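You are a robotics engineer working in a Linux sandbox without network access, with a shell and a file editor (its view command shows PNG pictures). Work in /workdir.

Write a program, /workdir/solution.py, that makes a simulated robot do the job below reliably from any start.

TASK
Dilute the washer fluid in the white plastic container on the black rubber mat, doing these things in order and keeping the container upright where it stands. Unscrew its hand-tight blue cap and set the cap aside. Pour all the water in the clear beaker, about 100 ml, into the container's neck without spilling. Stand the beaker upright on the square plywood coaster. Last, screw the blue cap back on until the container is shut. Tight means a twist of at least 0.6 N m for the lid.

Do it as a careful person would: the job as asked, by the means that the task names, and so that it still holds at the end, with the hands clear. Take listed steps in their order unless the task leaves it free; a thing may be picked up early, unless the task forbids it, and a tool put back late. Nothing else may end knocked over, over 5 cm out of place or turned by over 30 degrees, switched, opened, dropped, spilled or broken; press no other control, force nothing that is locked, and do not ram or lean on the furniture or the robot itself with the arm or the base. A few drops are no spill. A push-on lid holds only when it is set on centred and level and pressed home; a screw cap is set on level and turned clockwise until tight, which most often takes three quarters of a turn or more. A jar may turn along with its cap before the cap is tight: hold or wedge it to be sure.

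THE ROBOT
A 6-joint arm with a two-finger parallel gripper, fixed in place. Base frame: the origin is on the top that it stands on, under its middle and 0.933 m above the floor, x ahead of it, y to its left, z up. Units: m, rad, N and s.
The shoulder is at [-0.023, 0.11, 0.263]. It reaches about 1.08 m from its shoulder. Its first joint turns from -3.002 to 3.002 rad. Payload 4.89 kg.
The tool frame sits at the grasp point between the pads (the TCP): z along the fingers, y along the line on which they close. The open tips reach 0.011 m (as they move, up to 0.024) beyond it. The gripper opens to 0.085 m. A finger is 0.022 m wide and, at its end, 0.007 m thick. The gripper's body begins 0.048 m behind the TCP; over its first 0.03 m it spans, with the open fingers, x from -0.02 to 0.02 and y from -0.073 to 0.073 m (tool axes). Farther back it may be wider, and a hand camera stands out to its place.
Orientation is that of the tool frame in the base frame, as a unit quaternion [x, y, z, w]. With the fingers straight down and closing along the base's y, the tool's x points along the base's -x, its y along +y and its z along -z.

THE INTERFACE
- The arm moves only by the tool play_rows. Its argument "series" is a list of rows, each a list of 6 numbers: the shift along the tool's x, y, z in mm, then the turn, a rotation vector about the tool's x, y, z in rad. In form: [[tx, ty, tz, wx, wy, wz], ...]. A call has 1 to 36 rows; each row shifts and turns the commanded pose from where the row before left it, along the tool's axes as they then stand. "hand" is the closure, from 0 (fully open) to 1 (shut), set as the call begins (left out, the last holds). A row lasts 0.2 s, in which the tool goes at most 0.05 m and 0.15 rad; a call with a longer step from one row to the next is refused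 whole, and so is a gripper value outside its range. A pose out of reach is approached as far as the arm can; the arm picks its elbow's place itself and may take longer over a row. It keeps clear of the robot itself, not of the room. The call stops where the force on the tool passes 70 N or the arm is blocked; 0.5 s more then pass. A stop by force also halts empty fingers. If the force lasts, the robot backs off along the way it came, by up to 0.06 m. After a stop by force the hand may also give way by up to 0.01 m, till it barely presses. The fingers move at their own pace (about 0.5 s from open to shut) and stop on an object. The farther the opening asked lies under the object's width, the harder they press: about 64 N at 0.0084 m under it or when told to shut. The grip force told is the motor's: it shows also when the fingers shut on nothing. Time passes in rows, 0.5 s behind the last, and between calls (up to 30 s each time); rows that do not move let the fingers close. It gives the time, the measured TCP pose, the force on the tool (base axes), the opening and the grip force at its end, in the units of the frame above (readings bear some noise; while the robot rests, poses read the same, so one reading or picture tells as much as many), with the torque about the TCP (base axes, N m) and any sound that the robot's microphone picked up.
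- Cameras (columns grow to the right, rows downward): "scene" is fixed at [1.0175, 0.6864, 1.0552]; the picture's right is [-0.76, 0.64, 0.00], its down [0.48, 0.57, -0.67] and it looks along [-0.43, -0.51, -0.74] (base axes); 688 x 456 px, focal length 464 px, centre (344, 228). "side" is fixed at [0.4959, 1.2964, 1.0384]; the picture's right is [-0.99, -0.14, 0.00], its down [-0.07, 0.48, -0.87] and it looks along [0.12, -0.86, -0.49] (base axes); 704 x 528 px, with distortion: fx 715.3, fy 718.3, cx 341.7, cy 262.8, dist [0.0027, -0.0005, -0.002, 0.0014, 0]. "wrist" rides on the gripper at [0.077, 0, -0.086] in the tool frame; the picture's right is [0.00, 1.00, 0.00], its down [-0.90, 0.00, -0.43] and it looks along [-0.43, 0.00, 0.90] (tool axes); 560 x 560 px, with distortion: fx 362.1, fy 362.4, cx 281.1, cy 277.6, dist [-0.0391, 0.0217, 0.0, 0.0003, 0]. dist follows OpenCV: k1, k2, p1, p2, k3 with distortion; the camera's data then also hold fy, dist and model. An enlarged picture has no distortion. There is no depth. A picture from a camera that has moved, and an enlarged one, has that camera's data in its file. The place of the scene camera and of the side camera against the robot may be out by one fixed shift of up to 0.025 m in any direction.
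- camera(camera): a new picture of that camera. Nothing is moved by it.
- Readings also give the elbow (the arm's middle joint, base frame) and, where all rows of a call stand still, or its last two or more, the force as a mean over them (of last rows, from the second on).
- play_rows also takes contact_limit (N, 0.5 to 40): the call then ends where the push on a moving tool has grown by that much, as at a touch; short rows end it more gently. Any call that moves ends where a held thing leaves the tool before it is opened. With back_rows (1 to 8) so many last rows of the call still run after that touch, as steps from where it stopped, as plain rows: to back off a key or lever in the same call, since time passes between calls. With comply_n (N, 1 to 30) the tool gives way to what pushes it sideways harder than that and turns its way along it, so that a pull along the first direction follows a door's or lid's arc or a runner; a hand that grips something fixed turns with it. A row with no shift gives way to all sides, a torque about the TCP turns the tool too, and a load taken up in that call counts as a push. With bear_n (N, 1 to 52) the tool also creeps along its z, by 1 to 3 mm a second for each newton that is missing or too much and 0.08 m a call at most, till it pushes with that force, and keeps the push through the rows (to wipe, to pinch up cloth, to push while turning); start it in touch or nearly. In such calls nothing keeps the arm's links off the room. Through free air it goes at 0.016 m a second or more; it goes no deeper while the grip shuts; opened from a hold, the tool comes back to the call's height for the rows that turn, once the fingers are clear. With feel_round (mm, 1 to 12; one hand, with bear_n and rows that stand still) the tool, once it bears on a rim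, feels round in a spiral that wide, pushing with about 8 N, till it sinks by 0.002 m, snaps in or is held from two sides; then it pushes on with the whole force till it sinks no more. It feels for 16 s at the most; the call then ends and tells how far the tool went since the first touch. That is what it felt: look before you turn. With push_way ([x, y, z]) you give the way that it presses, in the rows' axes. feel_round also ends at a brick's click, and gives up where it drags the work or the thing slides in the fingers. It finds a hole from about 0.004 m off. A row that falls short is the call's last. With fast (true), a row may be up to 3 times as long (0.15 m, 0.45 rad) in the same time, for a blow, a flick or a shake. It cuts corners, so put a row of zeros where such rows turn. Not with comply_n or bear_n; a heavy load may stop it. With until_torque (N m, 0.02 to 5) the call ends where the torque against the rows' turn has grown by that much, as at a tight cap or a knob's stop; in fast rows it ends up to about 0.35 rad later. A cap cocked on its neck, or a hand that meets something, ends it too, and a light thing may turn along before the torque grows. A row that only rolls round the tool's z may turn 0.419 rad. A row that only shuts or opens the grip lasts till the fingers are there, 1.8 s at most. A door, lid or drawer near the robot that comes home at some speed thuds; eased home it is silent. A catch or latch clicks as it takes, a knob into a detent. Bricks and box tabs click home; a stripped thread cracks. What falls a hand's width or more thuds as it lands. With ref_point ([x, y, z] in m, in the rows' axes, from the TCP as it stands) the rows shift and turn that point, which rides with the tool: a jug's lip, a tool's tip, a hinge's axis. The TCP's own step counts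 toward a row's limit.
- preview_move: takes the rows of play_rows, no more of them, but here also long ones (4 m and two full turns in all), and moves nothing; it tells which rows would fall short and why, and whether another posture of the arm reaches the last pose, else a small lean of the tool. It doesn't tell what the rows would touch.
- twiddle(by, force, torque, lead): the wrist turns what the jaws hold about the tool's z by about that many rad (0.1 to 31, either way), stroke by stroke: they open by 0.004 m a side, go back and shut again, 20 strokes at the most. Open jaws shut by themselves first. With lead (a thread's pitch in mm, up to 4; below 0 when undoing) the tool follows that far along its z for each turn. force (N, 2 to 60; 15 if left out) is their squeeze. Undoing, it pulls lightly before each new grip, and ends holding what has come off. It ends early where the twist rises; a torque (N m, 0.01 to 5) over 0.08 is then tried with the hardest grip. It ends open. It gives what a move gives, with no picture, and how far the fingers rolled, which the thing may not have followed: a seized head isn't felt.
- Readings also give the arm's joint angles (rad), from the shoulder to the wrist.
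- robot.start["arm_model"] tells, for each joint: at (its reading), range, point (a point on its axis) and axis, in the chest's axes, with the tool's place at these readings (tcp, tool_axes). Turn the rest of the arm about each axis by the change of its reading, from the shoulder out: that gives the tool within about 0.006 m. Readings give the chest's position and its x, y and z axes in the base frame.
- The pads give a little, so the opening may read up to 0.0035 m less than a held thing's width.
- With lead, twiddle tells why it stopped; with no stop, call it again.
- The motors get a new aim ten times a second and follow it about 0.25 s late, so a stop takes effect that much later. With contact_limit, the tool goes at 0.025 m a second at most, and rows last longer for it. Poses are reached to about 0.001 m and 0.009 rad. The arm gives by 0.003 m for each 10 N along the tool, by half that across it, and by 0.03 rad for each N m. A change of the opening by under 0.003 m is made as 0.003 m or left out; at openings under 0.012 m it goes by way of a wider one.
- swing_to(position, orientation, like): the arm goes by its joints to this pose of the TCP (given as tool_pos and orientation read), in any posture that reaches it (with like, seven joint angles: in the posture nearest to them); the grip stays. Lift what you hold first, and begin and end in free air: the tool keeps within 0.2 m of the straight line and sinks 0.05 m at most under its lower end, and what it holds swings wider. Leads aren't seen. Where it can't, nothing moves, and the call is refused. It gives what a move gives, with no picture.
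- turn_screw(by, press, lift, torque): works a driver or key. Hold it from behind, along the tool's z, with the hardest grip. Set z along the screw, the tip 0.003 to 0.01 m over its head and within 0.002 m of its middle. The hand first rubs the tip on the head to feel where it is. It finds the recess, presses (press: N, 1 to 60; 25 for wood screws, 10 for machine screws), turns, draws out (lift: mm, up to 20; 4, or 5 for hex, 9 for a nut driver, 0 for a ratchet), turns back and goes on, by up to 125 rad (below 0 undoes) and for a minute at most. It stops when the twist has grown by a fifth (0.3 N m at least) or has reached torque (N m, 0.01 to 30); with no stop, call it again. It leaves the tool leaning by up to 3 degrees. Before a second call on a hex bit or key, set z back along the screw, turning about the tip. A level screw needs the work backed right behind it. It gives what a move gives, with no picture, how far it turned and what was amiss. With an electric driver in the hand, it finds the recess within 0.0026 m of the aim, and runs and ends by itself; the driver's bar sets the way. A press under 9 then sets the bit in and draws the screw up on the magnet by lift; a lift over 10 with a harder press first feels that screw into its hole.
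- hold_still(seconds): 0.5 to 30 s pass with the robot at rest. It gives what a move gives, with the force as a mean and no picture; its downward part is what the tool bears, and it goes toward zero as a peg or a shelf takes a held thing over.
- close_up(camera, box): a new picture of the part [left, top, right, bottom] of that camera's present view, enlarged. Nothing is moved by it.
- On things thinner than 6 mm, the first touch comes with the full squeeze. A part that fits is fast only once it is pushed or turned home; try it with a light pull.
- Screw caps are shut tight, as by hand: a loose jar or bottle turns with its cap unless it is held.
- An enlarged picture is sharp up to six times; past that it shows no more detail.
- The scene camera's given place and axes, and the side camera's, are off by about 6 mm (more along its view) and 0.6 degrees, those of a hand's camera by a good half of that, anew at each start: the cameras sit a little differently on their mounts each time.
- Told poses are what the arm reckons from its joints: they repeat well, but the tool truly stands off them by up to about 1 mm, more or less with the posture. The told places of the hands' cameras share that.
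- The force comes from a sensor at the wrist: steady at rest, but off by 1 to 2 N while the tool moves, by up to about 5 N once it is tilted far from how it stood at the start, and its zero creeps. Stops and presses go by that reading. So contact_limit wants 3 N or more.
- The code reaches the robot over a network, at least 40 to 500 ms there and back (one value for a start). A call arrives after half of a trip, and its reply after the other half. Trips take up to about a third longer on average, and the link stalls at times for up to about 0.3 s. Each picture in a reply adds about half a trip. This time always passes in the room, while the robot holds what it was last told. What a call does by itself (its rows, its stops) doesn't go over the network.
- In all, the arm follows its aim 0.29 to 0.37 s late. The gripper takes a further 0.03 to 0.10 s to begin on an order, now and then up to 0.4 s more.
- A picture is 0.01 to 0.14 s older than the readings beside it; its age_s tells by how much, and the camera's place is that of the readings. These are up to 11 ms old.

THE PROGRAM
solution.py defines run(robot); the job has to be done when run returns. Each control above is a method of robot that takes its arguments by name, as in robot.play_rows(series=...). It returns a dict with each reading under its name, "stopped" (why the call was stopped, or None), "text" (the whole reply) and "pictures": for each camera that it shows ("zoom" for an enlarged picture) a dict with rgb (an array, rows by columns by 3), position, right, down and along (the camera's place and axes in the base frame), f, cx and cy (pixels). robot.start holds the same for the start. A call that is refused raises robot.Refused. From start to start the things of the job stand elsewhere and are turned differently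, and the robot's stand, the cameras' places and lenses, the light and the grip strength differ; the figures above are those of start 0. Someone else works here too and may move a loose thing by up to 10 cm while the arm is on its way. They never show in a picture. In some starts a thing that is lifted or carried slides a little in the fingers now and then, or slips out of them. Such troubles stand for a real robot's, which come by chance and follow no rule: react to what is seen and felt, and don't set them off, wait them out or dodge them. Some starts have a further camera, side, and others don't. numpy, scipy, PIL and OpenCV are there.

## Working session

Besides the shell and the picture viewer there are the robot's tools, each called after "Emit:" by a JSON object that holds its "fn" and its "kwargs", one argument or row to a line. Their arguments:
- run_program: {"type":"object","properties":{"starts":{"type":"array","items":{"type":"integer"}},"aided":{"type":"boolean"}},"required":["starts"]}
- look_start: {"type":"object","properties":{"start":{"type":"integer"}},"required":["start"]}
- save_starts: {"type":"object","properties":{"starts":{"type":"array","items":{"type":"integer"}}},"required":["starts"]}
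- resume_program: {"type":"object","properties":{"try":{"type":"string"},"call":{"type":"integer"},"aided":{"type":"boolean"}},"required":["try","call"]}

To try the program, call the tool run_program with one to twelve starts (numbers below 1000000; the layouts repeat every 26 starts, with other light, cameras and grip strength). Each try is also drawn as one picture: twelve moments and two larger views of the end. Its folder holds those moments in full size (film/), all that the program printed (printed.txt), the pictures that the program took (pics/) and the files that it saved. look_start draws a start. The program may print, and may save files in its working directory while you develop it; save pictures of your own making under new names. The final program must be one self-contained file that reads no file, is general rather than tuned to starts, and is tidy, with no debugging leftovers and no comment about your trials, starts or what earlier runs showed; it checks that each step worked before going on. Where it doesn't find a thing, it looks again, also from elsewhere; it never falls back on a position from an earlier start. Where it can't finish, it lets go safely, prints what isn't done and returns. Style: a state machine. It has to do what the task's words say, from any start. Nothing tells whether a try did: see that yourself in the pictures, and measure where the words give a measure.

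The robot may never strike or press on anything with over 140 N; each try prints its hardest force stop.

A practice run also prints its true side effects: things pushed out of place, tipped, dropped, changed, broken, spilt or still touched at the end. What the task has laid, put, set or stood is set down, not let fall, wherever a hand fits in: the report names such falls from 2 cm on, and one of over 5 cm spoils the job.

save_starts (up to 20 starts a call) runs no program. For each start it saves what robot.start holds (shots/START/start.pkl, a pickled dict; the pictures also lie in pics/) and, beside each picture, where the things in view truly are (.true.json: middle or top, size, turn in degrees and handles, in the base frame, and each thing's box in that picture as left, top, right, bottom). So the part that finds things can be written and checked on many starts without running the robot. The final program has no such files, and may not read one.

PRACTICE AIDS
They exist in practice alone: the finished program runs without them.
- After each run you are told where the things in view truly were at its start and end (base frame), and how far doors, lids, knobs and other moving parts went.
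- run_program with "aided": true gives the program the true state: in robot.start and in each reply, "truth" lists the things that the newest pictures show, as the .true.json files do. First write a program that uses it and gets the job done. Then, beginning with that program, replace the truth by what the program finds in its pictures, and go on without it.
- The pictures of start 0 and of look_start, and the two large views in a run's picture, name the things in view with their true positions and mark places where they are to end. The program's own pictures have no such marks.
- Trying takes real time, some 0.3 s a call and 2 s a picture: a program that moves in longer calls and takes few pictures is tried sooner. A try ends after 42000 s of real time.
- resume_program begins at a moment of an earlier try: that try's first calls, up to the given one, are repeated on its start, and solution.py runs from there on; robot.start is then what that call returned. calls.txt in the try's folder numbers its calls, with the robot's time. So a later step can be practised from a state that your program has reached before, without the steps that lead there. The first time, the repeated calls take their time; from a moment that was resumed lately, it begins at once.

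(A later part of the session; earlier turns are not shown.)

```bash
cd /workdir/dev && cat p7_states.py; cat stub.py dbg.py
```

```text
class State(Enum):
    SURVEY = auto()
    CALIBRATE = auto()
    FIND_THINGS = auto()
    UNSCREW = auto()
    SET_CAP_ASIDE = auto()
    TAKE_BEAKER = auto()
    POUR = auto()
    STAND_BEAKER = auto()
    PARK_BEAKER = auto()
    FETCH_CAP = auto()
    SET_CAP_ON = auto()
    TIGHTEN = auto()
    RECOVER = auto()
    DONE = auto()


class Job(Bench):
    """The state machine. Each state is a method that gives the next state or raises Trouble."""
    MOST_VISITS = 8

    def __init__(self, robot):
        super().__init__(robot)
        self.views = []
        self.cap_on_jug, self.poured, self.stood, self.shut = True, False, False, False
        self.screwed = 0.0

    def run(self):
        state, visits = State.SURVEY, Counter()
        while state is not State.DONE:
            visits[state] += 1
            if visits[state] > self.MOST_VISITS:
                print("give up")
                return
            print(state.name)
            try:
                state = getattr(self, state.name.lower())()
            except (Trouble, self.robot.Refused) as trouble:
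                print(f"{state.name}: {trouble}")
                state = State.RECOVER

    def recover(self):
        """Take stock of the hand after a step that went wrong, and go on from what is done."""
        driver = self.driver
        driver.rest(1.0)
        if self.hold is not None and abs(driver.width - 2 * BEAKER_RADIUS) > 0.006:
            self.beaker, self.hold = at_height((driver.pose @ self.hold.beaker)[:3, 3], MAT_TOP), None
        if self.held_cap is not None and abs(driver.width - 2 * CAP_RADIUS) > 0.006:
            self.cap, self.held_cap = at_height(driver.pose[:3, 3], MAT_TOP + CAP_HEIGHT), None
        if self.hold is None and self.held_cap is None:
            self.get_clear()
        if self.hold is not None:
            return State.PARK_BEAKER
        if self.held_cap is not None:
            return State.SET_CAP_ASIDE
        if self.stood:
            return State.TIGHTEN if self.cap_on_jug else State.FETCH_CAP
        if not self.cap_on_jug:
            return State.TAKE_BEAKER
        return State.SURVEY if self.mat is None else State.CALIBRATE if not self.views else State.FIND_THINGS

    def get_clear(self):
        """Draw the empty hand back from whatever is near it, and open it."""
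        driver = self.driver
        if driver.width > 0.02:
            driver.grip(FULL_OPENING)
        ways = [straight(driver.aim, pose) for pose in (driver.aim @ frame([0, 0, -BACK_OFF]), shifted(driver.aim, BACK_OFF * UP))]
        room = replace(self.room.without_jug, stands=(), floor=-1.0)
        for way in ways if driver.width > 0.02 else ways[::-1]:
            if path_gap(self.arm, room, self.balls, way[None])[0] > 0:
                driver.follow(way, speed=0.01, contact_limit=10)
                break
        driver.grip(FULL_OPENING)

    def survey(self):
        pictures = self.robot.start["pictures"]
        views = [View(pictures["wrist"], self.first_pose, self.hulls), View(pictures["scene"])]
        mat = find_mat(views)
        spots = [spot for view in views for spot in blue_spots(view, CAP_TOP - 0.008) if mat.inset(spot) > 0]
        self.mat, self.jug = mat, spots[0]
        return State.CALIBRATE

    def calibrate(self):
        self.jug = self.locate("cap", find_cap_on_jug, at_height(self.jug, CAP_TOP), 0.3, 70)[:3, 3]
        wide = self.overview()
        self.mat, self.wall_doubt = find_mat(wide, self.mat) or self.mat, 0.012
        views = []
        for ray in unit(np.array([[-0.5, -0.5, 1.0], [0.5, -0.5, 1.0]])):
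            views.append(self.look(self.jug, 0.33, 65, views, ray[None]))
        stroke = turning_range(self.arm, self.room, self.jug + OVER_CAP * UP)
        for pose in stroke[[0, len(stroke) // 2, -1]]:
            self.go_to_first([pose])
            views.append(self.picture())
        self.mount_error, self.jug = fit_mount(views + wide, self.jug)
        self.views = [view.correct(self.mount_error) for view in wide]
        self.mat, self.wall_doubt = find_mat(self.views, self.mat) or self.mat, -0.005
        return State.FIND_THINGS

    def find_things(self):
        beaker, coaster = find_beaker(self.views, self.mat), find_coaster(self.views, self.mat)
        self.beaker = None if beaker is None else beaker[:3, 3]
        self.coaster = None if coaster is None else coaster[:3, 3]
        self.locate_beaker()
        self.locate_coaster()
        return State.UNSCREW

    def reach_cap(self, pose, find):
        """Bring the open fingers round the cap from above; False if it is no longer there."""
        self.go_to_first([shifted(pose, OVER_CAP * UP)])
        found = find([self.picture()], self.mat)
        if found is None or apart(found[:3, 3], pose[:3, 3]) > 0.02:
            return None
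        pose = pose.copy()
        pose[:2, 3] = found[:2, 3]
        self.driver.line(pose, speed=0.008, contact_limit=6)
        return found[:3, 3]

    def grip_cap(self):
        self.driver.tare()
        self.driver.grip(0.0)
        if abs(self.driver.width - 2 * CAP_RADIUS) > 0.004:
            raise Trouble("the cap is not between the fingers")

    def cap_comes_off(self):
        """Pull lightly, and lower the hand again if the thread still holds."""
        for step in range(1, 6):
            self.driver.nudge(-0.0015)
            if self.driver.force[2] < -5.0:
                self.driver.nudge(0.0015 * step)
                return False
        return True

    def unscrew(self):
        driver = self.driver
        stroke = turning_range(self.arm, self.room, at_height(self.jug, CAP_TOP + GRIP_ABOVE_CAP))
        self.jug = self.reach_cap(stroke[-1], find_cap_on_jug)
        span = STROKE_STEP * (len(stroke) - 1)
        for number in range(8):
            self.grip_cap()
            # Bearing down keeps the container from turning along with a tight cap.
            turned = driver.twist(-0.55, 0.025, bear_n=HOLD_DOWN) if number == 0 else 0.0
            while turned > 0.1 - span:
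                turned += driver.twist(max(-0.8, -span - turned), 0.08, bear_n=2, until_torque=0.5)
                if driver.reading["stopped"]:
                    break
            if self.cap_comes_off():
                break
            driver.grip(CAP_OPENING)
            driver.roll(-turned)
        else:
            raise Trouble("the cap does not come off")
        self.held_cap, self.cap_on_jug = CAP_IN_HAND, False
        driver.line(shifted(driver.aim, OVER_CAP * UP), speed=0.008)
        return State.SET_CAP_ASIDE

    def check_cap(self):
        self.held_cap = cap_in_hand(self.picture(), self.held_cap)

    def cap_poses(self, top):
        """Poses of the level cap's top on this place that the hand can reach from above, the best first."""
        held = CAP_IN_HAND if self.held_cap is None else self.held_cap
        poses = frame(top, about(2, np.radians(np.arange(0, 360, 15)))) @ np.linalg.inv(held)
        ways = frame(about(2, np.array([0.0, OVER_CAP]))) @ poses[:, None]
        gaps = path_gap(self.arm, replace(self.room.without_jug if top[2] > 0.2 else self.room, floor=-1.0), hand_balls(FULL_OPENING), ways)
        cost = joint_distance(self.arm.joints(poses), self.driver.joints) + 20 * np.maximum(0.05 - gaps, 0.0)
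        return poses[[k for k in np.argsort(cost) if gaps[k] >= WORK_GAP]]

    def set_cap_aside(self):
        for spot in self.free_spots(0.1):
            top = spot + CAP_HEIGHT * UP
            poses = self.cap_poses(top)
            if len(poses):
                break
        pose = shifted(self.go_to_first(shifted(poses, OVER_CAP * UP)), -OVER_CAP * UP)
        self.check_cap()
        print("above", self.touch_down(pose))
        self.driver.grip(FULL_OPENING)
        self.held_cap = None
        self.driver.line(shifted(pose, OVER_CAP * UP), speed=0.015)
        self.cap = top
        self.picture()
        return State.FETCH_CAP if self.stood else State.TAKE_BEAKER

    def take_beaker(self):
        driver = self.driver
        self.locate_beaker()
        foot, self.beaker = self.beaker, None
        room = self.room
        self.beaker = foot
        for hold, yaw in itertools.islice(beaker_grasps(self.arm, room, foot, self.spout, self.coaster, not self.poured), 8):
            route = self.way_to(hold.upright(foot, yaw) @ frame([0, 0, -BACK_OFF]))
            if route is not None:
                break
        else:
            raise Trouble("the beaker is out of reach")
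        print("hold pitch", np.degrees(np.arcsin(-hold.beaker[2, 2])), "spout", np.degrees(hold.spout))
        self.travel(route)
        found = find_beaker([self.picture()], self.mat)
        if found is None or apart(found[:3, 3], foot) > 0.012:
            self.beaker = foot if found is None else found[:3, 3]
            return State.TAKE_BEAKER
        driver.line(hold.upright(foot, yaw), speed=0.01, contact_limit=5)
        self.picture()
        driver.grip(0.0)
        if abs(driver.width - 2 * BEAKER_RADIUS) > 0.004:
            raise Trouble("the beaker is not between the fingers")
        self.hold, self.beaker, self.first_hold = hold, None, hold
        driver.line(shifted(driver.aim, LIFT * UP), speed=0.01)
        self.check_hold()
        return State.STAND_BEAKER if self.poured else State.POUR

    def check_hold(self):
        self.hold = beaker_in_hand(self.picture(), self.hold)
        shift, turn = difference(self.first_hold.beaker, self.hold.beaker)
        if np.linalg.norm(shift) > 0.012 or np.linalg.norm(turn) > 0.15:
            raise Trouble("the beaker has slid in the fingers")

    def pour(self):
        driver = self.driver
        self.locate_neck()
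        self.check_hold()
        for _, side in pouring_sides(self.hold.spout):
            plan = plan_pour(self.arm, self.room, self.hold, side, driver.aim)
            if plan:
                break
        else:
            raise Trouble("no pour")
        pour, azimuth, route = plan
        print("pour side", np.degrees(side), "fall", pour.fall)
        self.travel(route)
        driver.tare()
        driver.move(pour.poses(azimuth, np.linspace(0, FLOW_START - 0.15, 25)[1:]), speed=0.01, turning=0.05)
        self.picture()
        if not DRY:
            driver.line(pour.poses(azimuth, FLOW_START), speed=0.01, turning=0.05)
            driver.play(pour.poses(azimuth, np.linspace(FLOW_START, POUR_END, 37)[1:]))
            driver.rest(2)
            driver.move(pour.poses(azimuth, np.linspace(POUR_END, FLOW_START - 0.15, 25)[1:]), speed=0.01, turning=0.08)
        driver.move(pour.poses(azimuth, np.linspace(FLOW_START - 0.15, 0, 25)[1:]), speed=0.01, turning=0.08)
        driver.rest(2)
        print("weight", driver.force)
        self.poured = True
        return State.STAND_BEAKER

    def put_beaker(self, pose):
        driver = self.driver
        print("above", self.touch_down(pose))
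        driver.grip(FULL_OPENING)
        self.beaker, self.hold = at_height((driver.pose @ self.hold.beaker)[:3, 3], (pose @ self.hold.beaker)[2, 3]), None
        driver.line(driver.aim @ frame([0, 0, -BACK_OFF]), speed=0.01)

    def carry_over(self, foot):
        yaws = np.array([yaw for _, yaw in standing_yaws(self.arm, self.room, self.hold, foot)])
        return shifted(self.go_to_first(self.hold.upright(foot + LIFT * UP, yaws)), -LIFT * UP)

    def park_beaker(self):
        for spot in self.free_spots(0.1)[:20]:
            try:
                pose = self.carry_over(spot)
            except NoWay:
                continue
            self.put_beaker(pose)
            return State.TAKE_BEAKER
        raise Trouble("there is no place for the beaker")

    def stand_beaker(self):
        self.locate_coaster()
        self.check_hold()
        pose = self.carry_over(self.coaster)
        found = find_coaster([self.picture()], self.mat)
        if found is not None and apart(found[:3, 3], self.coaster) > 0.01:
            return State.STAND_BEAKER
        self.put_beaker(pose)
        self.picture()
        self.look(self.coaster + BEAKER_HEIGHT / 2 * UP, 0.26, 60)
        self.stood = True
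        return State.FETCH_CAP

    def fetch_cap(self):
        self.cap = self.locate("cap", find_cap_aside, self.cap, 0.25, 70)[:3, 3]
        top, self.cap = self.cap, None
        pose = self.cap_poses(top)[0]
        self.cap = top
        if self.reach_cap(pose, find_cap_aside) is None:
            return State.FETCH_CAP
        self.grip_cap()
        self.held_cap, self.cap = CAP_IN_HAND, None
        self.driver.line(shifted(self.driver.aim, OVER_CAP * UP), speed=0.01)
        self.check_cap()
        return State.SET_CAP_ON

    def set_cap_on(self):
        self.locate_neck()
        poses = self.cap_poses(at_height(self.jug, CAP_TOP + 0.003))
        pose = shifted(self.go_to_first(shifted(poses, OVER_CAP * UP)), -OVER_CAP * UP)
        self.check_cap()
        driver = self.driver
        above = self.touch_down(pose)
        print("above seat", above)
        if above > 0.006:
            driver.steps([[0] * 6] * 3, bear_n=10, feel_round=5)
            print("above seat", driver.pose[2, 3] - pose[2, 3])
        driver.grip(CAP_OPENING)
        self.held_cap, self.cap_on_jug, self.screwed = None, True, 0.0
        driver.line(shifted(driver.aim, OVER_CAP * UP), speed=0.01)
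        return State.TIGHTEN

    def tighten(self):
        driver = self.driver
        stroke = turning_range(self.arm, self.room, at_height(self.jug, CAP_TOP + 0.003 + GRIP_ABOVE_CAP))
        self.jug = self.reach_cap(stroke[0], find_cap_on_jug)
        span, snug = STROKE_STEP * (len(stroke) - 1), False
        while self.screwed < 4 * np.pi and not self.shut:
            self.grip_cap()
            turned = 0.0
            while turned < span - 0.1 and not self.shut:
                if snug:
                    turned += driver.twist(0.06, 0.02, bear_n=HOLD_DOWN)
                    self.shut = driver.torque[2] > TIGHT_TORQUE
                else:
                    turned += driver.twist(min(0.8, span - turned), 0.06, bear_n=8, until_torque=0.3)
                    snug = bool(driver.reading["stopped"]) or driver.torque[2] > 0.2
            self.screwed += turned
            print("screwed", self.screwed)
            driver.twist(0.0, 0.02, bear_n=2)
            driver.grip(CAP_OPENING)
            if not self.shut:
                driver.roll(-turned)
        driver.line(shifted(driver.aim, OVER_CAP * UP), speed=0.01)
        self.picture()
        return State.DONE


def run(robot):
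    Job(robot).run()

DRY=True
SPY=None
def _t(n): return SPY.truth.get(n)
def _pose(n,z):
    t=_t(n)
    return None if t is None else frame(at_height(t['centre'],z),about(2,np.radians(t['yaw'])))
def find_beaker(views,mat): return _pose('water beaker',MAT_TOP)
def find_coaster(views,mat): return _pose('blank coaster',COASTER_TOP)
def find_neck(views,mat): return _pose('washer fluid container',NECK_TOP)
def find_cap_on_jug(views,mat): return _pose('washer fluid container',CAP_TOP)
def find_cap_aside(views,mat): return _pose('lid',MAT_TOP+CAP_HEIGHT)
def fit_mount(views,jug): return np.zeros(6),at_height(_t('washer fluid container')['centre'],CAP_TOP)
def cap_in_hand(view,held):
    t=_t('lid'); print('    cap in hand',t and (np.linalg.inv(view.tool)@np.append(t['centre'],1))[:3],t and t['tilt']); return held
def beaker_in_hand(view,hold):
    t=_t('water beaker'); print('    beaker in hand off',(np.linalg.inv(view.tool@hold.beaker)@np.append(t['centre'],1))[:3]-[0,0,0.0475],t['tilt'])
    off=(np.linalg.inv(view.tool@hold.beaker)@np.append(t['centre'],1))[:3]-[0,0,0.0475]
    return replace(hold,beaker=hold.beaker@frame(off)) if np.linalg.norm(off)>0.004 else hold
def run(robot):
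    global SPY
    SPY=Spy(robot); job=Job(SPY); SPY.job=job
    try: job.run()
    except Exception:
        import traceback; print(traceback.format_exc())
    SPY.save()


# ---- development only
np.set_printoptions(precision=4, suppress=True, linewidth=170)
import pickle, time, traceback, builtins
_lines=[]
def print(*a): _lines.append(' '.join(map(str,a)))
class Spy:
    def __init__(s, robot):
        s.job=None; s.log=[]; s.r=robot; s.Refused=robot.Refused; s.start=robot.start; s.truth={}; s.n=0; s.last=robot.start; s.shots=[]; s.take(robot.start,'start',{})
        if 'arm_model' not in s.start: s.start=dict(s.start,arm_model=ARM_MODEL)
    def take(s,o,name,k):
        for t in o.get('truth') or []:
            old=s.truth.get(t['name'])
            if old and np.linalg.norm(np.subtract(old['centre'],t['centre']))>0.003 and abs(old['centre'][2]-t['centre'][2])<0.002: print('    MOVED',t['name'],old['centre'],'->',t['centre'],old.get('yaw'),t.get('yaw'))
            if old and t['name'].startswith('washer') and old['yaw']!=t['yaw']: print('    JUG TURNED',old['yaw'],t['yaw'])
            s.truth[t['name']]=t
        if 'tool_pos' in o:
            s.last=o; s.log.append((s.n,name,o['tool_pos'],o['orientation'],o['width'],o['clock'],dict(s.truth),[t['name'] for t in o.get('truth') or []]))
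            extra=[l for l in o['text'].split('\n') if l.split(':')[0] not in ('clock','tool_pos','orientation','ft_force','wrist_torque','width','grip_force','joint angles','elbow','chest position','chest axes',"joints allow a turn about the tool's z of",'truth')]
            if not(name=='hold_still' and k['seconds']<1): print('  #%d %s%s t=%.0f'%(s.n,name,{a:(round(b,3) if isinstance(b,float) else b) for a,b in k.items() if a not in('series','like','position','orientation')} or '',o['clock']),o['tool_pos'],'F',o['ft_force'],'M',o['wrist_torque'],'w',o['width'],'g',o['grip_force'],' | '.join(extra)[:260])
        for c,p in o.get('pictures',{}).items():
            s.shots.append(dict(n=s.n,camera=c if c!='zoom' else 'zoom_'+k['camera'],pic={a:b for a,b in p.items() if a!='rgb'},png=cv2.imencode('.png',p['rgb'])[1],reading={a:s.last[a] for a in ('tool_pos','orientation','width','clock')},truth=dict(s.truth),seen=[t['name'] for t in o.get('truth') or []],tag=[f.name for f in traceback.extract_stack() if f.filename==traceback.extract_stack()[-1].filename][1:-2],job={a:(getattr(s.job,a) if not hasattr(getattr(s.job,a),'__dataclass_fields__') else dict(getattr(s.job,a).__dict__)) for a in ('mat','jug','beaker','coaster','cap','hold','held_cap','mount_error')} if s.job else None))
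    def save(s): pickle.dump(s.shots,open('shots.pkl','wb')); pickle.dump(s.log,open('log.pkl','wb')); open('log.txt','w').write('\n'.join(_lines)+'\n'); builtins.print('\n'.join(l[:150] for l in _lines if ': ' in l[:16] or 'MOVED' in l or 'Error' in l or 'give up' in l or l.startswith('!'))[-900:])
    def __getattr__(s,name):
        if name=='tag': raise AttributeError
        f=getattr(s.r,name)
        def call(**k):
            s.n+=1; o=f(**k); s.take(o,name,k); return o
        return call
ARM_MODEL={'at': [0.64717, -0.31852, 0.0, 1.48493, 1.16693, 1.57045, 0.64717], 'range': [[-2.96706, 2.96706], [-1.65806, 1.95477], [0.0, 0.0], [0.03491, 2.86234], [-1.15192, 4.76475], [-2.96706, 2.96706], [-3.05433, 3.05433]], 'point': [[0.06, 0.0, 0.0], [-0.0232, 0.1101, 0.0], [-0.0232, 0.1101, 0.0], [-0.0504, -0.0747, 0.4037], [0.2371, 0.1427, 0.5579], [0.1606, 0.244, 0.5579], [0.2403, 0.3043, 0.4579]], 'axis': [[0.0, 0.0, 1.0], [-0.603, 0.7977, 0.0], [0.0, 0.0, 0.0], [-0.603, 0.7977, 0.0], [0.603, -0.7977, 0.0], [-0.7977, -0.603, -0.0004], [0.0001, 0.0005, -1.0]], 'slides': [False, False, False, False, False, False, False], 'tcp': [0.2404, 0.3044, 0.3159], 'tool_axes': [[-1.0, 0.0, -0.0001], [0.0, 1.0, 0.0005], [0.0001, 0.0005, -1.0]]}
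```

```bash
cd /workdir && ls runs | head -50; ls runs/023* | head -30; f=$(ls -d runs/023*/ | head -1); echo $f; find runs -name log.txt | head -30
```

```text
003_start7
004_start25
005_start19
006_start19
007_start19
008_start19
009_start19
010_start19
011_start19
012_start19
013_start19
014_start19
015_start19
016_start19
017_start19
018_start0
019_start0
020_start0
020_start1
020_start10
020_start13
020_start2
020_start3
021_start13
022_start13
023_start11
023_start12
023_start13
023_start14
023_start15
023_start16
023_start17
023_start4
023_start5
023_start6
023_start8
023_start9
runs/023_start11:
calls.txt
film
film.png
log.pkl
log.txt
pics
printed.txt
shots.pkl
solution.py

runs/023_start12:
calls.txt
film
film.png
log.pkl
log.txt
pics
printed.txt
shots.pkl
solution.py

runs/023_start13:
calls.txt
film
film.png
log.pkl
log.txt
pics
printed.txt
runs/023_start11/
runs/023_start14/log.txt
runs/023_start9/log.txt
runs/023_start16/log.txt
runs/023_start8/log.txt
runs/023_start17/log.txt
runs/023_start11/log.txt
runs/023_start6/log.txt
runs/023_start5/log.txt
runs/023_start12/log.txt
runs/023_start15/log.txt
runs/023_start13/log.txt
runs/023_start4/log.txt
```

```bash
cd /workdir/dev && cat data.py load.py util.py t_ih.py t_all.py t_co.py mont.py
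```

```text
from load import *
RUNS=[r for r in sorted(glob.glob('/workdir/runs/*/shots.pkl')) if int(r.split('/')[-2][:3])>=19 and int(r.split('/')[-2][:3]) not in (21,22)]
def shots(run):
    S=pickle.load(open(run,'rb'))
    for k,s in enumerate(S):
        s['run']=run.split('/')[-2]; s['k']=k; s['kind']='.'.join(t for t in s['tag'] if t not in('run','picture','look','locate'))
    return S
def rgb(s): return cv2.imdecode(s['png'],1)
def jobhulls(s):
    j=s['job']; h=hand_hulls(s['reading']['width'])
    if j and j['hold'] is not None: h.append(beaker_balls(j['hold']['beaker'])[:,:3])
    if j and j['held_cap'] is not None: h.append(carry_points(j['held_cap'],cap_rims(0.003)))
    return h
def view(s):
    p=dict(s['pic'],rgb=rgb(s))
    return View(p,toolpose(s['reading']),jobhulls(s)) if s['camera']=='wrist' else View(p)
def sheet(ims,cols,w,out,labels=None):
    o=[]
    for k,im in enumerate(ims):
        im=cv2.resize(np.ascontiguousarray(im),(w,int(w*im.shape[0]/im.shape[1])),interpolation=cv2.INTER_AREA if w<im.shape[1] else cv2.INTER_CUBIC)
        if labels: cv2.putText(im,labels[k],(3,13),0,0.42,(255,255,0),1)
        o.append(im)
    h=max(i.shape[0] for i in o); o=[np.pad(i,((0,h-i.shape[0]),(0,0),(0,0))) for i in o]
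    while len(o)%cols: o.append(o[0]*0)
    cv2.imwrite(out,np.vstack([np.hstack(o[r:r+cols]) for r in range(0,len(o),cols)])[...,::-1])
CAL=pickle.load(open('/workdir/dev/cal.pkl','rb')) if os.path.exists('/workdir/dev/cal.pkl') else {}
def cview(s): return view(s).correct(CAL[s['run']][1])
def runmat(S): return Mat(**[x for x in S if x['kind'].startswith('find_')][0]['job']['mat'])
from util import *
import time
for _f in sorted(glob.glob('/workdir/dev/p[0-9]_*.py')): exec(compile(open(_f).read(),_f,'exec'))
def toolpose(s): return frame(s['tool_pos'],Rotation.from_quat(s['orientation']).as_rotvec())
def startviews(s): return {c:(View(p,toolpose(s),hand_hulls(s['width'])) if c=='wrist' else View(p)) for c,p in s['pictures'].items()}
import numpy as np,cv2,pickle,json,glob,os
np.set_printoptions(precision=4, suppress=True, linewidth=160)
def loadpic(f):
    d=json.load(open(f.replace('.png','.json'))); d={k:(np.array(v) if isinstance(v,list) else v) for k,v in d.items()}
    d['rgb']=cv2.imread(f)[...,::-1].copy(); return d
def start(i): return pickle.load(open(f'/workdir/shots/{i}/start.pkl','rb'))
def truth(i):
    T={}
    for f in glob.glob(f'/workdir/shots/{i}/pics/*.true.json'):
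        for t in json.load(open(f))['things']: T[t['name']]=t
    return T
def proj(p,P):
    d=np.asarray(P,float)-p['position']; z=d@p['along']; x=d@p['right']/z; y=d@p['down']/z
    k=p.get('dist',np.zeros(5)); r=x*x+y*y; s=1+k[0]*r+k[1]*r*r
    return np.stack([p['f']*(x*s+2*k[2]*x*y+k[3]*(r+2*x*x))+p['cx'],p.get('fy',p['f'])*(y*s+k[2]*(r+2*y*y)+2*k[3]*x*y)+p['cy']],-1)
def ortho(p,x0,x1,y0,y1,z,res):
    X,Y=np.meshgrid(np.arange(x0,x1,res),np.arange(y1,y0,-res)); uv=proj(p,np.stack([X,Y,X*0+z],-1)).astype(np.float32)
    return cv2.remap(p['rgb'],uv[...,0],uv[...,1],cv2.INTER_CUBIC)[...,::-1].copy()
from data import *
import load,sys
for r in RUNS[1:][int(sys.argv[1])::2]:
    S=shots(r); H0=None
    for s in S:
        if not s['job'] or not s['job']['hold'] : continue
        if H0 is None: H0=Hold(s['job']['hold']['beaker'],wrap(s['job']['hold']['spout']+np.pi))
        if s['kind'] not in ('take_beaker.check_hold','pour.check_hold','pour','stand_beaker.check_hold','stand_beaker'): continue
        v=cview(s); v.hulls=hand_hulls(s['reading']['width']); t=s['truth']['water beaker']; t0=time.time()
        h=beaker_in_hand(v,H0); b,x=load.DBG
        if h is None: print(s['run'],s['kind'],'None',b); continue
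        P=v.tool@h.beaker; c=carry_points(P,np.array([[0,0,.0475]]))[0]
        print(s['run'],'%-24s'%s['kind'],'%.2f'%b,'x',(x*[1000,1000,57.3,1000]).round(1),'err',(P[:3,:3].T@(c-t['centre'])*1000).round(1),'tilt %.1f'%np.degrees(np.arccos(P[2,2])),t['tilt'],'%.1fs'%(time.time()-t0))
from data import *
import load,sys
out=[]
for r in RUNS[1:][int(sys.argv[1])::2]:
    S=shots(r); m=Room(runmat(S),CAL[S[0]['run']][0])
    for s in S[3:]:
        if s['kind'] in('pour.check_hold','stand_beaker.check_hold') or 'reach_cap' in s['kind'] or 'check_cap' in s['kind'] or s['kind'] in('pour','tighten') or s['k']>36: continue
        v=cview(s); T=s['truth']; j=s['job']
        def rec(name,f,t,z,rad):
            if name not in sys.argv[2:]: return
            t0=time.time(); p=f(); dt=time.time()-t0
            if t is None: out.append((name,s['run'],s['k'],s['kind'],load.DBG,None,0,0,dt)); return
            true=at_height(t['centre'],z); vis=sample(v.usable,v.project(true+rad)).mean()
            out.append((name,s['run'],s['k'],s['kind'],load.DBG,None if p is None else apart(p[:3,3],true),vis,0 if p is None else np.degrees(wrap(np.arctan2(p[1,0],p[0,0])-np.radians(t['yaw']+180))),dt))
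        b=T.get('water beaker'); up=b and b['tilt']<2 and b['foot_top_z'][0]<0.026
        z=b['foot_top_z'][0] if up else MAT_TOP
        rec('beaker',lambda:find_beaker([v],m,z),b if up else None,z,np.vstack([circle(.035,0,8),circle(.035,.095,8)]))
        rec('coaster',lambda:COASTER.find([v],m,COASTER_TOP),T.get('blank coaster'),COASTER_TOP,circle(.05,0,16))
        l=T.get('lid'); on=l and j['held_cap'] is None and l['centre'][2]>0.28; off=l and j['held_cap'] is None and l['centre'][2]<0.03
        rec('cap_on',lambda:CAP.find([v],m,CAP_TOP),l if on else None,CAP_TOP,circle(.026,-.01,16))
        if not on:
            rec('cap_off',lambda:CAP.find([v],m,MAT_TOP+CAP_HEIGHT),l if off else None,0.038,circle(.026,-.01,16))
            rec('neck',lambda:NECK.find([v],m,NECK_TOP),T['washer fluid container'],NECK_TOP,circle(.022,-.012,16))
pickle.dump(out,open(f'/tmp/all{sys.argv[1]}.pkl','wb'))
from data import *
import load
ims=[]
for r in ('020_start10','023_start11','023_start13','023_start4'):
    S=shots(f'/workdir/runs/{r}/shots.pkl')
    for s in [[s for s in S if s['kind']==k][i] for k,i in (('find_things.locate_coaster',0),('stand_beaker.locate_coaster',0),('stand_beaker',0))]:
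        v=cview(s); t=s['truth']['blank coaster']; P=frame(at_height(t['centre'],COASTER_TOP),about(2,np.radians(t['yaw']))); c=P[:3,3]
        h=int(v.scale_at(c)*0.08); p=v.project(c)
        im=cv2.getRectSubPix(v.rgb,(2*h,2*h),tuple(map(float,p))); im=cv2.resize(im,(400,400),interpolation=cv2.INTER_CUBIC)
        near=dot(eyes(v,P[None])[0]-COASTER.edge,COASTER.normals)>0
        for q in (v.project(carry_points(P,COASTER.edge-0.008*near[:,None]*UP))-p+h)*200/h: cv2.circle(im,tuple(np.round(q).astype(int).tolist()),1,(255,0,0),-1)
        ims.append(im)
sheet(ims,3,400,'/tmp/a.png')
import sys,cv2,numpy as np,os
out,cols,w=sys.argv[1],int(sys.argv[2]),int(sys.argv[3]); ims=[]
for f in sys.argv[4:]:
    im=cv2.imread(f); im=cv2.resize(im,(w,int(w*im.shape[0]/im.shape[1])),interpolation=cv2.INTER_AREA if w<im.shape[1] else cv2.INTER_CUBIC)
    p=f.split('/'); cv2.putText(im,(p[-3][-8:]+' ' if len(p)>2 else '')+p[-1][:-4],(4,14),0,0.45,(0,255,255),1); ims.append(im)
h=max(i.shape[0] for i in ims); ims=[np.pad(i,((0,h-i.shape[0]),(0,0),(0,0))) for i in ims]
while len(ims)%cols: ims.append(ims[0]*0)
cv2.imwrite(out,np.vstack([np.hstack(ims[r:r+cols]) for r in range(0,len(ims),cols)]))
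```

```bash
cd /workdir && cut -c1-230 runs/023_start4/log.txt | head -230
```

```text
  #0 start t=0 [0.5135, -0.1733, 0.5881] F [0.0, 0.0, 0.0] M [0.0, 0.0, 0.0] w 0.0851 g 0.0 
SURVEY
CALIBRATE
  #1 play_rows t=5 [0.5666, -0.2911, 0.5047] F [0.5, -0.4, 0.3] M [0.02, 0.11, 0.03] w 0.0851 g 0.1 
  #4 play_rows t=9 [0.4696, -0.3419, 0.4704] F [0.4, -0.4, 0.4] M [0.03, 0.1, 0.05] w 0.0851 g 0.0 
  #7 play_rows t=13 [0.6646, -0.1422, 0.4708] F [-0.2, -0.9, 0.2] M [0.07, 0.0, 0.0] w 0.0851 g 0.1 
  #10 play_rows t=20 [0.8133, 0.0462, 0.4548] F [-0.5, -0.3, 0.3] M [-0.01, -0.02, 0.01] w 0.0851 g 0.1 
  #13 play_rows t=28 [0.6596, -0.0996, 0.517] F [-0.5, 0.0, 0.0] M [0.02, -0.05, -0.02] w 0.0851 g 0.0 
  #16 play_rows t=34 [0.7113, -0.1531, 0.5177] F [-1.1, -0.2, 0.0] M [0.03, -0.15, 0.01] w 0.0851 g 0.0 
  #19 play_rows t=41 [0.5781, -0.235, 0.3531] F [-0.8, -0.6, 0.1] M [0.08, -0.13, 0.01] w 0.0851 g 0.0 
  #22 play_rows t=47 [0.5784, -0.2353, 0.3527] F [-0.8, 0.2, 1.0] M [-0.01, -0.13, 0.0] w 0.0851 g 0.0 
  #25 play_rows t=53 [0.5784, -0.2353, 0.353] F [-0.3, -0.7, 0.4] M [0.11, -0.04, 0.0] w 0.0851 g 0.0 
FIND_THINGS
  #28 play_rows t=60 [0.7474, 0.1123, 0.2196] F [-0.5, -0.4, 0.8] M [-0.06, 0.05, 0.01] w 0.0851 g 0.0 
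  #31 play_rows t=64 [0.7436, -0.0007, 0.2286] F [-1.1, 0.0, 0.2] M [-0.06, -0.07, 0.03] w 0.0851 g 0.0 
UNSCREW
  #34 play_rows t=69 [0.5781, -0.2346, 0.3566] F [-0.3, -0.5, -0.9] M [0.08, -0.03, -0.01] w 0.0851 g 0.0 
  #37 play_rows{'contact_limit': 6} t=74 [0.5781, -0.235, 0.306] F [-0.6, -0.2, 1.0] M [0.05, -0.06, -0.01] w 0.0851 g 0.0 
  #39 play_rows{'hand': 1.0} t=77 [0.578, -0.2357, 0.3068] F [-1.4, -3.0, 3.1] M [0.04, -0.01, 0.01] w 0.0474 g 59.4 mean force: [-1.25, -2.33, 2.46]
  #40 play_rows{'bear_n': 22} t=83 [0.578, -0.2356, 0.3071] F [-3.8, 2.3, 22.9] M [0.15, 0.2, -0.09] w 0.0474 g 59.0 
  #41 play_rows{'bear_n': 2, 'until_torque': 0.5} t=87 [0.5778, -0.2354, 0.3079] F [2.5, -1.1, 2.3] M [-0.01, -0.04, -0.07] w 0.0474 g 59.2 
  #42 play_rows{'bear_n': 2, 'until_torque': 0.5} t=91 [0.5777, -0.235, 0.3084] F [-0.3, -0.2, 0.8] M [0.03, -0.04, -0.07] w 0.0474 g 58.7 
  #43 play_rows{'bear_n': 2, 'until_torque': 0.5} t=94 [0.5774, -0.2351, 0.3089] F [-0.9, 0.2, 3.9] M [0.02, -0.03, -0.08] w 0.0474 g 59.0 
  #44 play_rows{'bear_n': 2, 'until_torque': 0.5} t=96 [0.5773, -0.2352, 0.3088] F [-1.7, -2.5, 2.8] M [-0.02, -0.07, -0.06] w 0.0474 g 58.9 
  #45 play_rows t=98 [0.5773, -0.2352, 0.3088] F [-0.8, -3.4, -2.3] M [-0.04, -0.09, -0.02] w 0.0474 g 59.2 mean force: [-0.96, -3.16, -1.8]
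  #46 play_rows t=100 [0.5773, -0.2352, 0.3088] F [-0.7, -4.1, -4.2] M [-0.01, -0.13, -0.03] w 0.0474 g 58.8 mean force: [-0.63, -3.78, -4.19]
  #47 play_rows t=101 [0.5773, -0.2352, 0.3088] F [0.2, -4.5, -8.8] M [-0.07, -0.15, -0.02] w 0.0474 g 58.7 mean force: [0.13, -4.37, -8.64]
  #48 play_rows t=103 [0.5773, -0.2352, 0.3088] F [-1.8, -3.5, 2.6] M [0.0, -0.1, -0.03] w 0.0474 g 58.8 mean force: [-1.72, -2.99, 1.84]
  #49 play_rows{'hand': 0.224} t=104 [0.5773, -0.2352, 0.3087] F [-0.7, 0.4, -0.3] M [-0.07, -0.09, -0.01] w 0.0659 g 0.0 mean force: [-0.59, 0.15, -0.07]
  #50 play_rows t=108 [0.5776, -0.2341, 0.3079] F [0.1, 0.0, 0.6] M [0.01, -0.01, -0.03] w 0.0659 g 0.0 
  #52 play_rows{'hand': 1.0} t=111 [0.5773, -0.2352, 0.3082] F [-1.2, -2.8, -0.2] M [0.01, -0.05, 0.03] w 0.0474 g 59.9 mean force: [-0.88, -2.45, 0.0]
  #53 play_rows{'bear_n': 2, 'until_torque': 0.5} t=115 [0.5773, -0.2356, 0.3087] F [-1.8, -2.0, 3.1] M [0.02, -0.08, -0.05] w 0.0474 g 60.0 
  #54 play_rows{'bear_n': 2, 'until_torque': 0.5} t=119 [0.5776, -0.236, 0.3095] F [-1.2, 0.0, 3.1] M [0.08, -0.11, -0.07] w 0.0474 g 59.3 
  #55 play_rows{'bear_n': 2, 'until_torque': 0.5} t=123 [0.5774, -0.2358, 0.3096] F [3.8, -1.5, 3.1] M [0.04, -0.08, -0.04] w 0.0474 g 60.5 
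  #56 play_rows{'bear_n': 2, 'until_torque': 0.5} t=126 [0.5778, -0.2358, 0.3095] F [-0.2, 0.1, 1.1] M [0.0, -0.07, -0.01] w 0.0474 g 59.1 
  #57 play_rows t=128 [0.5779, -0.2358, 0.3105] F [-0.9, 0.3, 0.4] M [-0.05, -0.13, -0.01] w 0.0474 g 59.8 mean force: [-0.9, 0.2, 0.38]
  #58 play_rows t=129 [0.5778, -0.2357, 0.3124] F [-1.1, -0.1, 0.2] M [0.02, -0.15, -0.01] w 0.0474 g 59.9 mean force: [-1.11, -0.03, 0.22]
  #59 play_rows t=131 [0.5777, -0.2357, 0.3132] F [-1.0, -0.5, 0.0] M [0.08, -0.15, -0.01] w 0.0474 g 59.5 mean force: [-0.97, -0.47, -0.02]
  #60 play_rows t=132 [0.5777, -0.2358, 0.3152] F [-0.9, -0.3, -0.4] M [0.03, -0.13, -0.04] w 0.0474 g 59.3 mean force: [-1.09, -0.2, -0.36]
  #61 play_rows t=134 [0.5778, -0.2357, 0.3161] F [-0.8, -0.5, -0.1] M [0.05, -0.1, -0.03] w 0.0474 g 59.7 mean force: [-0.95, -0.39, -0.1]
  #62 play_rows t=137 [0.5777, -0.2356, 0.3662] F [-1.4, 0.0, -0.7] M [0.01, -0.21, -0.02] w 0.0474 g 59.5 
SET_CAP_ASIDE
  #63 play_rows t=141 [0.6379, 0.0825, 0.0918] F [-1.4, 0.1, -0.8] M [0.0, -0.22, 0.0] w 0.0474 g 59.4 
    cap in hand [ 0.001  -0.0002  0.0149] 0
  #67 play_rows{'contact_limit': 4} t=148 [0.6379, 0.0818, 0.0419] F [-1.4, 0.2, 1.2] M [-0.02, -0.25, 0.01] w 0.0474 g 59.6 stopped in row 21: the force on the tool changed by as much as was asked; the commanded pose now lies on 
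  #68 play_rows t=150 [0.6379, 0.0818, 0.0419] F [-1.7, 0.1, 3.2] M [-0.01, -0.16, 0.02] w 0.0474 g 59.9 
above 0.000900000000000005
  #70 play_rows{'hand': 0.0} t=152 [0.6378, 0.0817, 0.0406] F [-1.4, 0.1, 0.6] M [0.02, -0.19, 0.02] w 0.0851 g 0.1 mean force: [-1.33, 0.2, 1.24]
  #71 play_rows t=154 [0.6387, 0.081, 0.0909] F [-1.2, 0.0, -0.4] M [0.01, -0.2, -0.02] w 0.0851 g 0.0 
TAKE_BEAKER
  #74 play_rows t=159 [0.7523, 0.2435, 0.2768] F [-0.2, 0.4, -0.2] M [-0.08, -0.02, -0.05] w 0.0851 g 0.1 
hold pitch 49.999999999999986 spout 0.5667600645052651
  #77 play_rows t=164 [0.7947, 0.2086, 0.142] F [-0.8, -0.2, 1.0] M [-0.12, 0.02, -0.04] w 0.0851 g 0.1 
  #80 play_rows{'contact_limit': 5} t=169 [0.8099, 0.2546, 0.0835] F [-0.9, -0.1, 0.9] M [-0.09, -0.04, -0.06] w 0.0851 g 0.1 
  #83 play_rows{'hand': 1.0} t=172 [0.8098, 0.2549, 0.084] F [-1.8, -1.2, 0.8] M [-0.13, -0.04, -0.09] w 0.0699 g 59.4 mean force: [-1.68, -1.25, 1.32]
  #84 play_rows t=175 [0.8096, 0.2548, 0.1338] F [-0.1, 0.7, -1.4] M [-0.17, 0.06, -0.05] w 0.0699 g 59.0 
    beaker in hand off [ 0.0003  0.0004 -0.0002] 0
POUR
  #87 play_rows t=184 [0.6641, -0.1786, 0.4514] F [-1.7, -0.3, -2.4] M [-0.01, -0.23, 0.14] w 0.0699 g 59.1 
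    beaker in hand off [ 0.0007 -0.      0.    ] 0
pour side 0.5667600645052651 fall 0.010117647058823528
  #92 play_rows t=189 [0.5771, -0.1831, 0.3906] F [-1.4, -1.0, -2.3] M [0.1, -0.19, 0.13] w 0.0699 g 58.9 
  #94 play_rows t=195 [0.578, -0.1765, 0.3367] F [-0.6, -0.2, -2.0] M [0.0, -0.08, 0.0] w 0.0699 g 59.3 
  #97 play_rows t=200 [0.5773, -0.1839, 0.3905] F [-2.1, -1.5, -2.7] M [0.09, -0.26, 0.18] w 0.0699 g 59.4 
  #98 hold_still{'seconds': 2} t=203 [0.5773, -0.184, 0.3906] F [-1.9, -1.5, -2.8] M [0.08, -0.24, 0.16] w 0.0699 g 59.3 mean force: [-2.12, -1.57, -2.78]
weight [-0.69 -0.37 -0.34]
STAND_BEAKER
  #99 play_rows t=207 [0.7554, -0.0158, 0.2663] F [-0.8, -0.9, -3.1] M [-0.02, -0.2, 0.09] w 0.0699 g 59.6 
    beaker in hand off [ 0.0007 -0.0005 -0.0004] 0
  #104 play_rows t=213 [0.913, 0.0248, 0.142] F [-1.3, -0.8, -2.0] M [0.0, -0.16, 0.12] w 0.0699 g 58.0 
  #108 play_rows{'contact_limit': 4} t=220 [0.9124, 0.0252, 0.0923] F [-0.4, -0.8, -0.3] M [-0.06, -0.22, 0.11] w 0.0699 g 59.0 stopped in row 22: the force on the tool changed by as much as was asked; the commanded pose now lies 
  #109 play_rows t=222 [0.9123, 0.0253, 0.0923] F [-1.6, -0.3, 1.7] M [-0.11, -0.25, 0.1] w 0.0699 g 59.2 
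above 0.0003767075993908048
  #111 play_rows{'hand': 0.0} t=225 [0.9121, 0.0253, 0.0921] F [-1.1, -0.7, -0.1] M [-0.01, -0.12, 0.11] w 0.0851 g 0.1 mean force: [-1.12, -0.48, -0.13]
  #112 play_rows t=228 [0.8697, 0.0478, 0.1483] F [-1.0, -1.2, -0.6] M [0.05, -0.18, 0.11] w 0.0851 g 0.2 
  #115 play_rows t=232 [0.8846, 0.0381, 0.2394] F [-0.6, 0.2, 0.3] M [-0.1, -0.05, -0.02] w 0.0851 g 0.0 
FETCH_CAP
  #118 play_rows t=238 [0.6886, 0.088, 0.1922] F [-0.2, 0.3, 0.2] M [-0.01, -0.03, -0.02] w 0.0851 g 0.0 
  #121 play_rows t=241 [0.6366, 0.082, 0.0913] F [-0.4, -0.6, 0.5] M [0.09, -0.03, -0.02] w 0.0851 g 0.0 
  #124 play_rows{'contact_limit': 6} t=246 [0.6368, 0.0823, 0.0408] F [-0.9, 0.3, 0.2] M [-0.05, -0.13, 0.0] w 0.0851 g 0.1 
  #126 play_rows{'hand': 1.0} t=249 [0.6369, 0.0823, 0.0412] F [-1.8, 1.0, 3.0] M [-0.12, -0.17, 0.0] w 0.0477 g 59.5 mean force: [-1.53, 0.43, 2.42]
  #127 play_rows t=252 [0.6367, 0.0822, 0.0904] F [-0.4, 0.2, 0.0] M [-0.04, -0.03, -0.02] w 0.0477 g 59.4 
    cap in hand [0.0007 0.0004 0.0143] 0
SET_CAP_ON
  #130 play_rows t=257 [0.5429, -0.1256, 0.3638] F [-0.7, -0.1, -0.7] M [-0.02, -0.11, 0.02] w 0.0477 g 59.3 
  #133 play_rows t=260 [0.5787, -0.2353, 0.3586] F [-0.3, 0.2, -0.6] M [-0.05, -0.03, -0.01] w 0.0477 g 59.3 
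    cap in hand [0.0003 0.0005 0.0145] 0
  #137 play_rows{'contact_limit': 4} t=268 [0.5779, -0.2354, 0.3086] F [-1.7, 0.4, 0.6] M [-0.06, -0.24, -0.01] w 0.0477 g 59.7 stopped in row 21: the force on the tool changed by as much as was asked; the commanded pose now lies 
  #138 play_rows t=269 [0.5779, -0.2354, 0.3086] F [-4.9, 1.5, 2.5] M [-0.03, -0.2, 0.0] w 0.0477 g 59.5 
above seat -0.00040000000000001146
  #140 play_rows{'hand': 0.224} t=272 [0.5779, -0.2354, 0.3086] F [-0.6, 0.2, -0.2] M [-0.04, -0.09, -0.01] w 0.0662 g 0.1 mean force: [-0.64, 0.21, -0.3]
  #141 play_rows t=275 [0.5782, -0.2354, 0.3576] F [-0.6, -0.3, -1.1] M [0.02, -0.09, -0.04] w 0.0662 g 0.0 
TIGHTEN
  #142 play_rows t=279 [0.5784, -0.2353, 0.3586] F [-0.9, 0.4, -0.5] M [-0.06, -0.14, -0.02] w 0.0662 g 0.1 
  #145 play_rows{'contact_limit': 6} t=283 [0.5782, -0.2352, 0.3097] F [-0.5, 0.4, 0.2] M [-0.08, -0.07, 0.01] w 0.0662 g 0.0 
  #147 play_rows{'hand': 1.0} t=286 [0.5781, -0.2354, 0.3101] F [-1.4, -2.3, 2.4] M [-0.05, -0.01, 0.04] w 0.0474 g 59.6 mean force: [-1.4, -1.37, 1.95]
  #148 play_rows{'bear_n': 8, 'until_torque': 0.3} t=290 [0.5781, -0.236, 0.3095] F [-1.9, 1.2, 7.0] M [-0.06, 0.01, 0.04] w 0.0474 g 59.5 
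  #149 play_rows{'bear_n': 8, 'until_torque': 0.3} t=295 [0.5776, -0.2359, 0.3091] F [-3.1, -2.4, 8.3] M [0.1, 0.01, 0.01] w 0.0474 g 60.0 
  #150 play_rows{'bear_n': 8, 'until_torque': 0.3} t=299 [0.5772, -0.2356, 0.3081] F [-1.9, 0.6, 7.5] M [0.19, -0.11, 0.05] w 0.0474 g 59.4 
  #151 play_rows{'bear_n': 8, 'until_torque': 0.3} t=303 [0.5774, -0.2355, 0.3078] F [-1.8, 0.1, 7.1] M [0.59, -0.52, 0.04] w 0.0474 g 58.7 
screwed 3.0983474467107315
  #152 play_rows{'bear_n': 2} t=305 [0.5775, -0.2357, 0.3078] F [-0.6, 2.2, 3.0] M [0.66, -0.54, 0.04] w 0.0474 g 60.2 mean force: [-0.51, 1.96, 2.6]
  #153 play_rows{'hand': 0.224} t=306 [0.5772, -0.2364, 0.3067] F [-0.5, 0.0, 0.5] M [0.0, -0.07, 0.0] w 0.0659 g 0.1 mean force: [-0.55, 0.24, 0.69]
  #154 play_rows t=310 [0.5772, -0.2363, 0.307] F [-0.6, 0.1, -0.2] M [-0.02, -0.08, 0.01] w 0.0659 g 0.0 
  #156 play_rows{'hand': 1.0} t=313 [0.5775, -0.2355, 0.3074] F [0.8, 3.0, 0.2] M [0.02, -0.01, -0.01] w 0.0474 g 59.0 mean force: [0.73, 2.33, 0.1]
  #157 play_rows{'bear_n': 8, 'until_torque': 0.3} t=317 [0.5776, -0.2353, 0.3069] F [-2.0, 0.9, 8.6] M [0.09, -0.07, 0.05] w 0.0474 g 59.8 
  #158 play_rows{'bear_n': 8, 'until_torque': 0.3} t=321 [0.5779, -0.2352, 0.3062] F [0.6, -0.4, 0.5] M [0.05, -0.07, -0.48] w 0.0474 g 60.0 stopped in row 14: the torque grew by the amount asked; the commanded pose is now the mea
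  #159 play_rows{'bear_n': 22} t=323 [0.5779, -0.2352, 0.3062] F [-3.9, 1.8, 23.0] M [0.21, 0.15, 0.51] w 0.0474 g 60.1 
  #160 play_rows{'bear_n': 22} t=326 [0.5779, -0.2352, 0.3061] F [-4.4, 1.8, 23.0] M [0.19, 0.06, 0.66] w 0.0474 g 59.6 
  #161 play_rows{'bear_n': 22} t=328 [0.5779, -0.2352, 0.3061] F [0.1, 0.6, 20.2] M [0.16, 0.16, 0.8] w 0.0474 g 59.4 
  #162 play_rows{'bear_n': 22} t=330 [0.5779, -0.2352, 0.3061] F [-0.4, 1.0, 22.1] M [0.16, 0.18, 0.94] w 0.0474 g 59.8 
  #163 play_rows{'bear_n': 22} t=333 [0.5779, -0.2352, 0.306] F [-0.8, 0.7, 22.2] M [0.17, 0.13, 1.1] w 0.0474 g 60.0 
screwed 4.583593805417243
  #164 play_rows{'bear_n': 2} t=334 [0.5779, -0.2352, 0.306] F [2.6, -2.0, 2.2] M [0.0, -0.03, 1.07] w 0.0474 g 59.4 mean force: [2.43, -1.69, 3.23]
  #165 play_rows{'hand': 0.224} t=336 [0.5778, -0.2352, 0.3058] F [-0.4, -0.2, -0.3] M [0.02, -0.04, -0.01] w 0.0659 g 0.0 mean force: [-0.26, -0.21, 0.05]
  #166 play_rows t=339 [0.5766, -0.2344, 0.3552] F [-1.2, -0.4, -0.4] M [0.05, -0.16, -0.01] w 0.0659 g 0.1 
```

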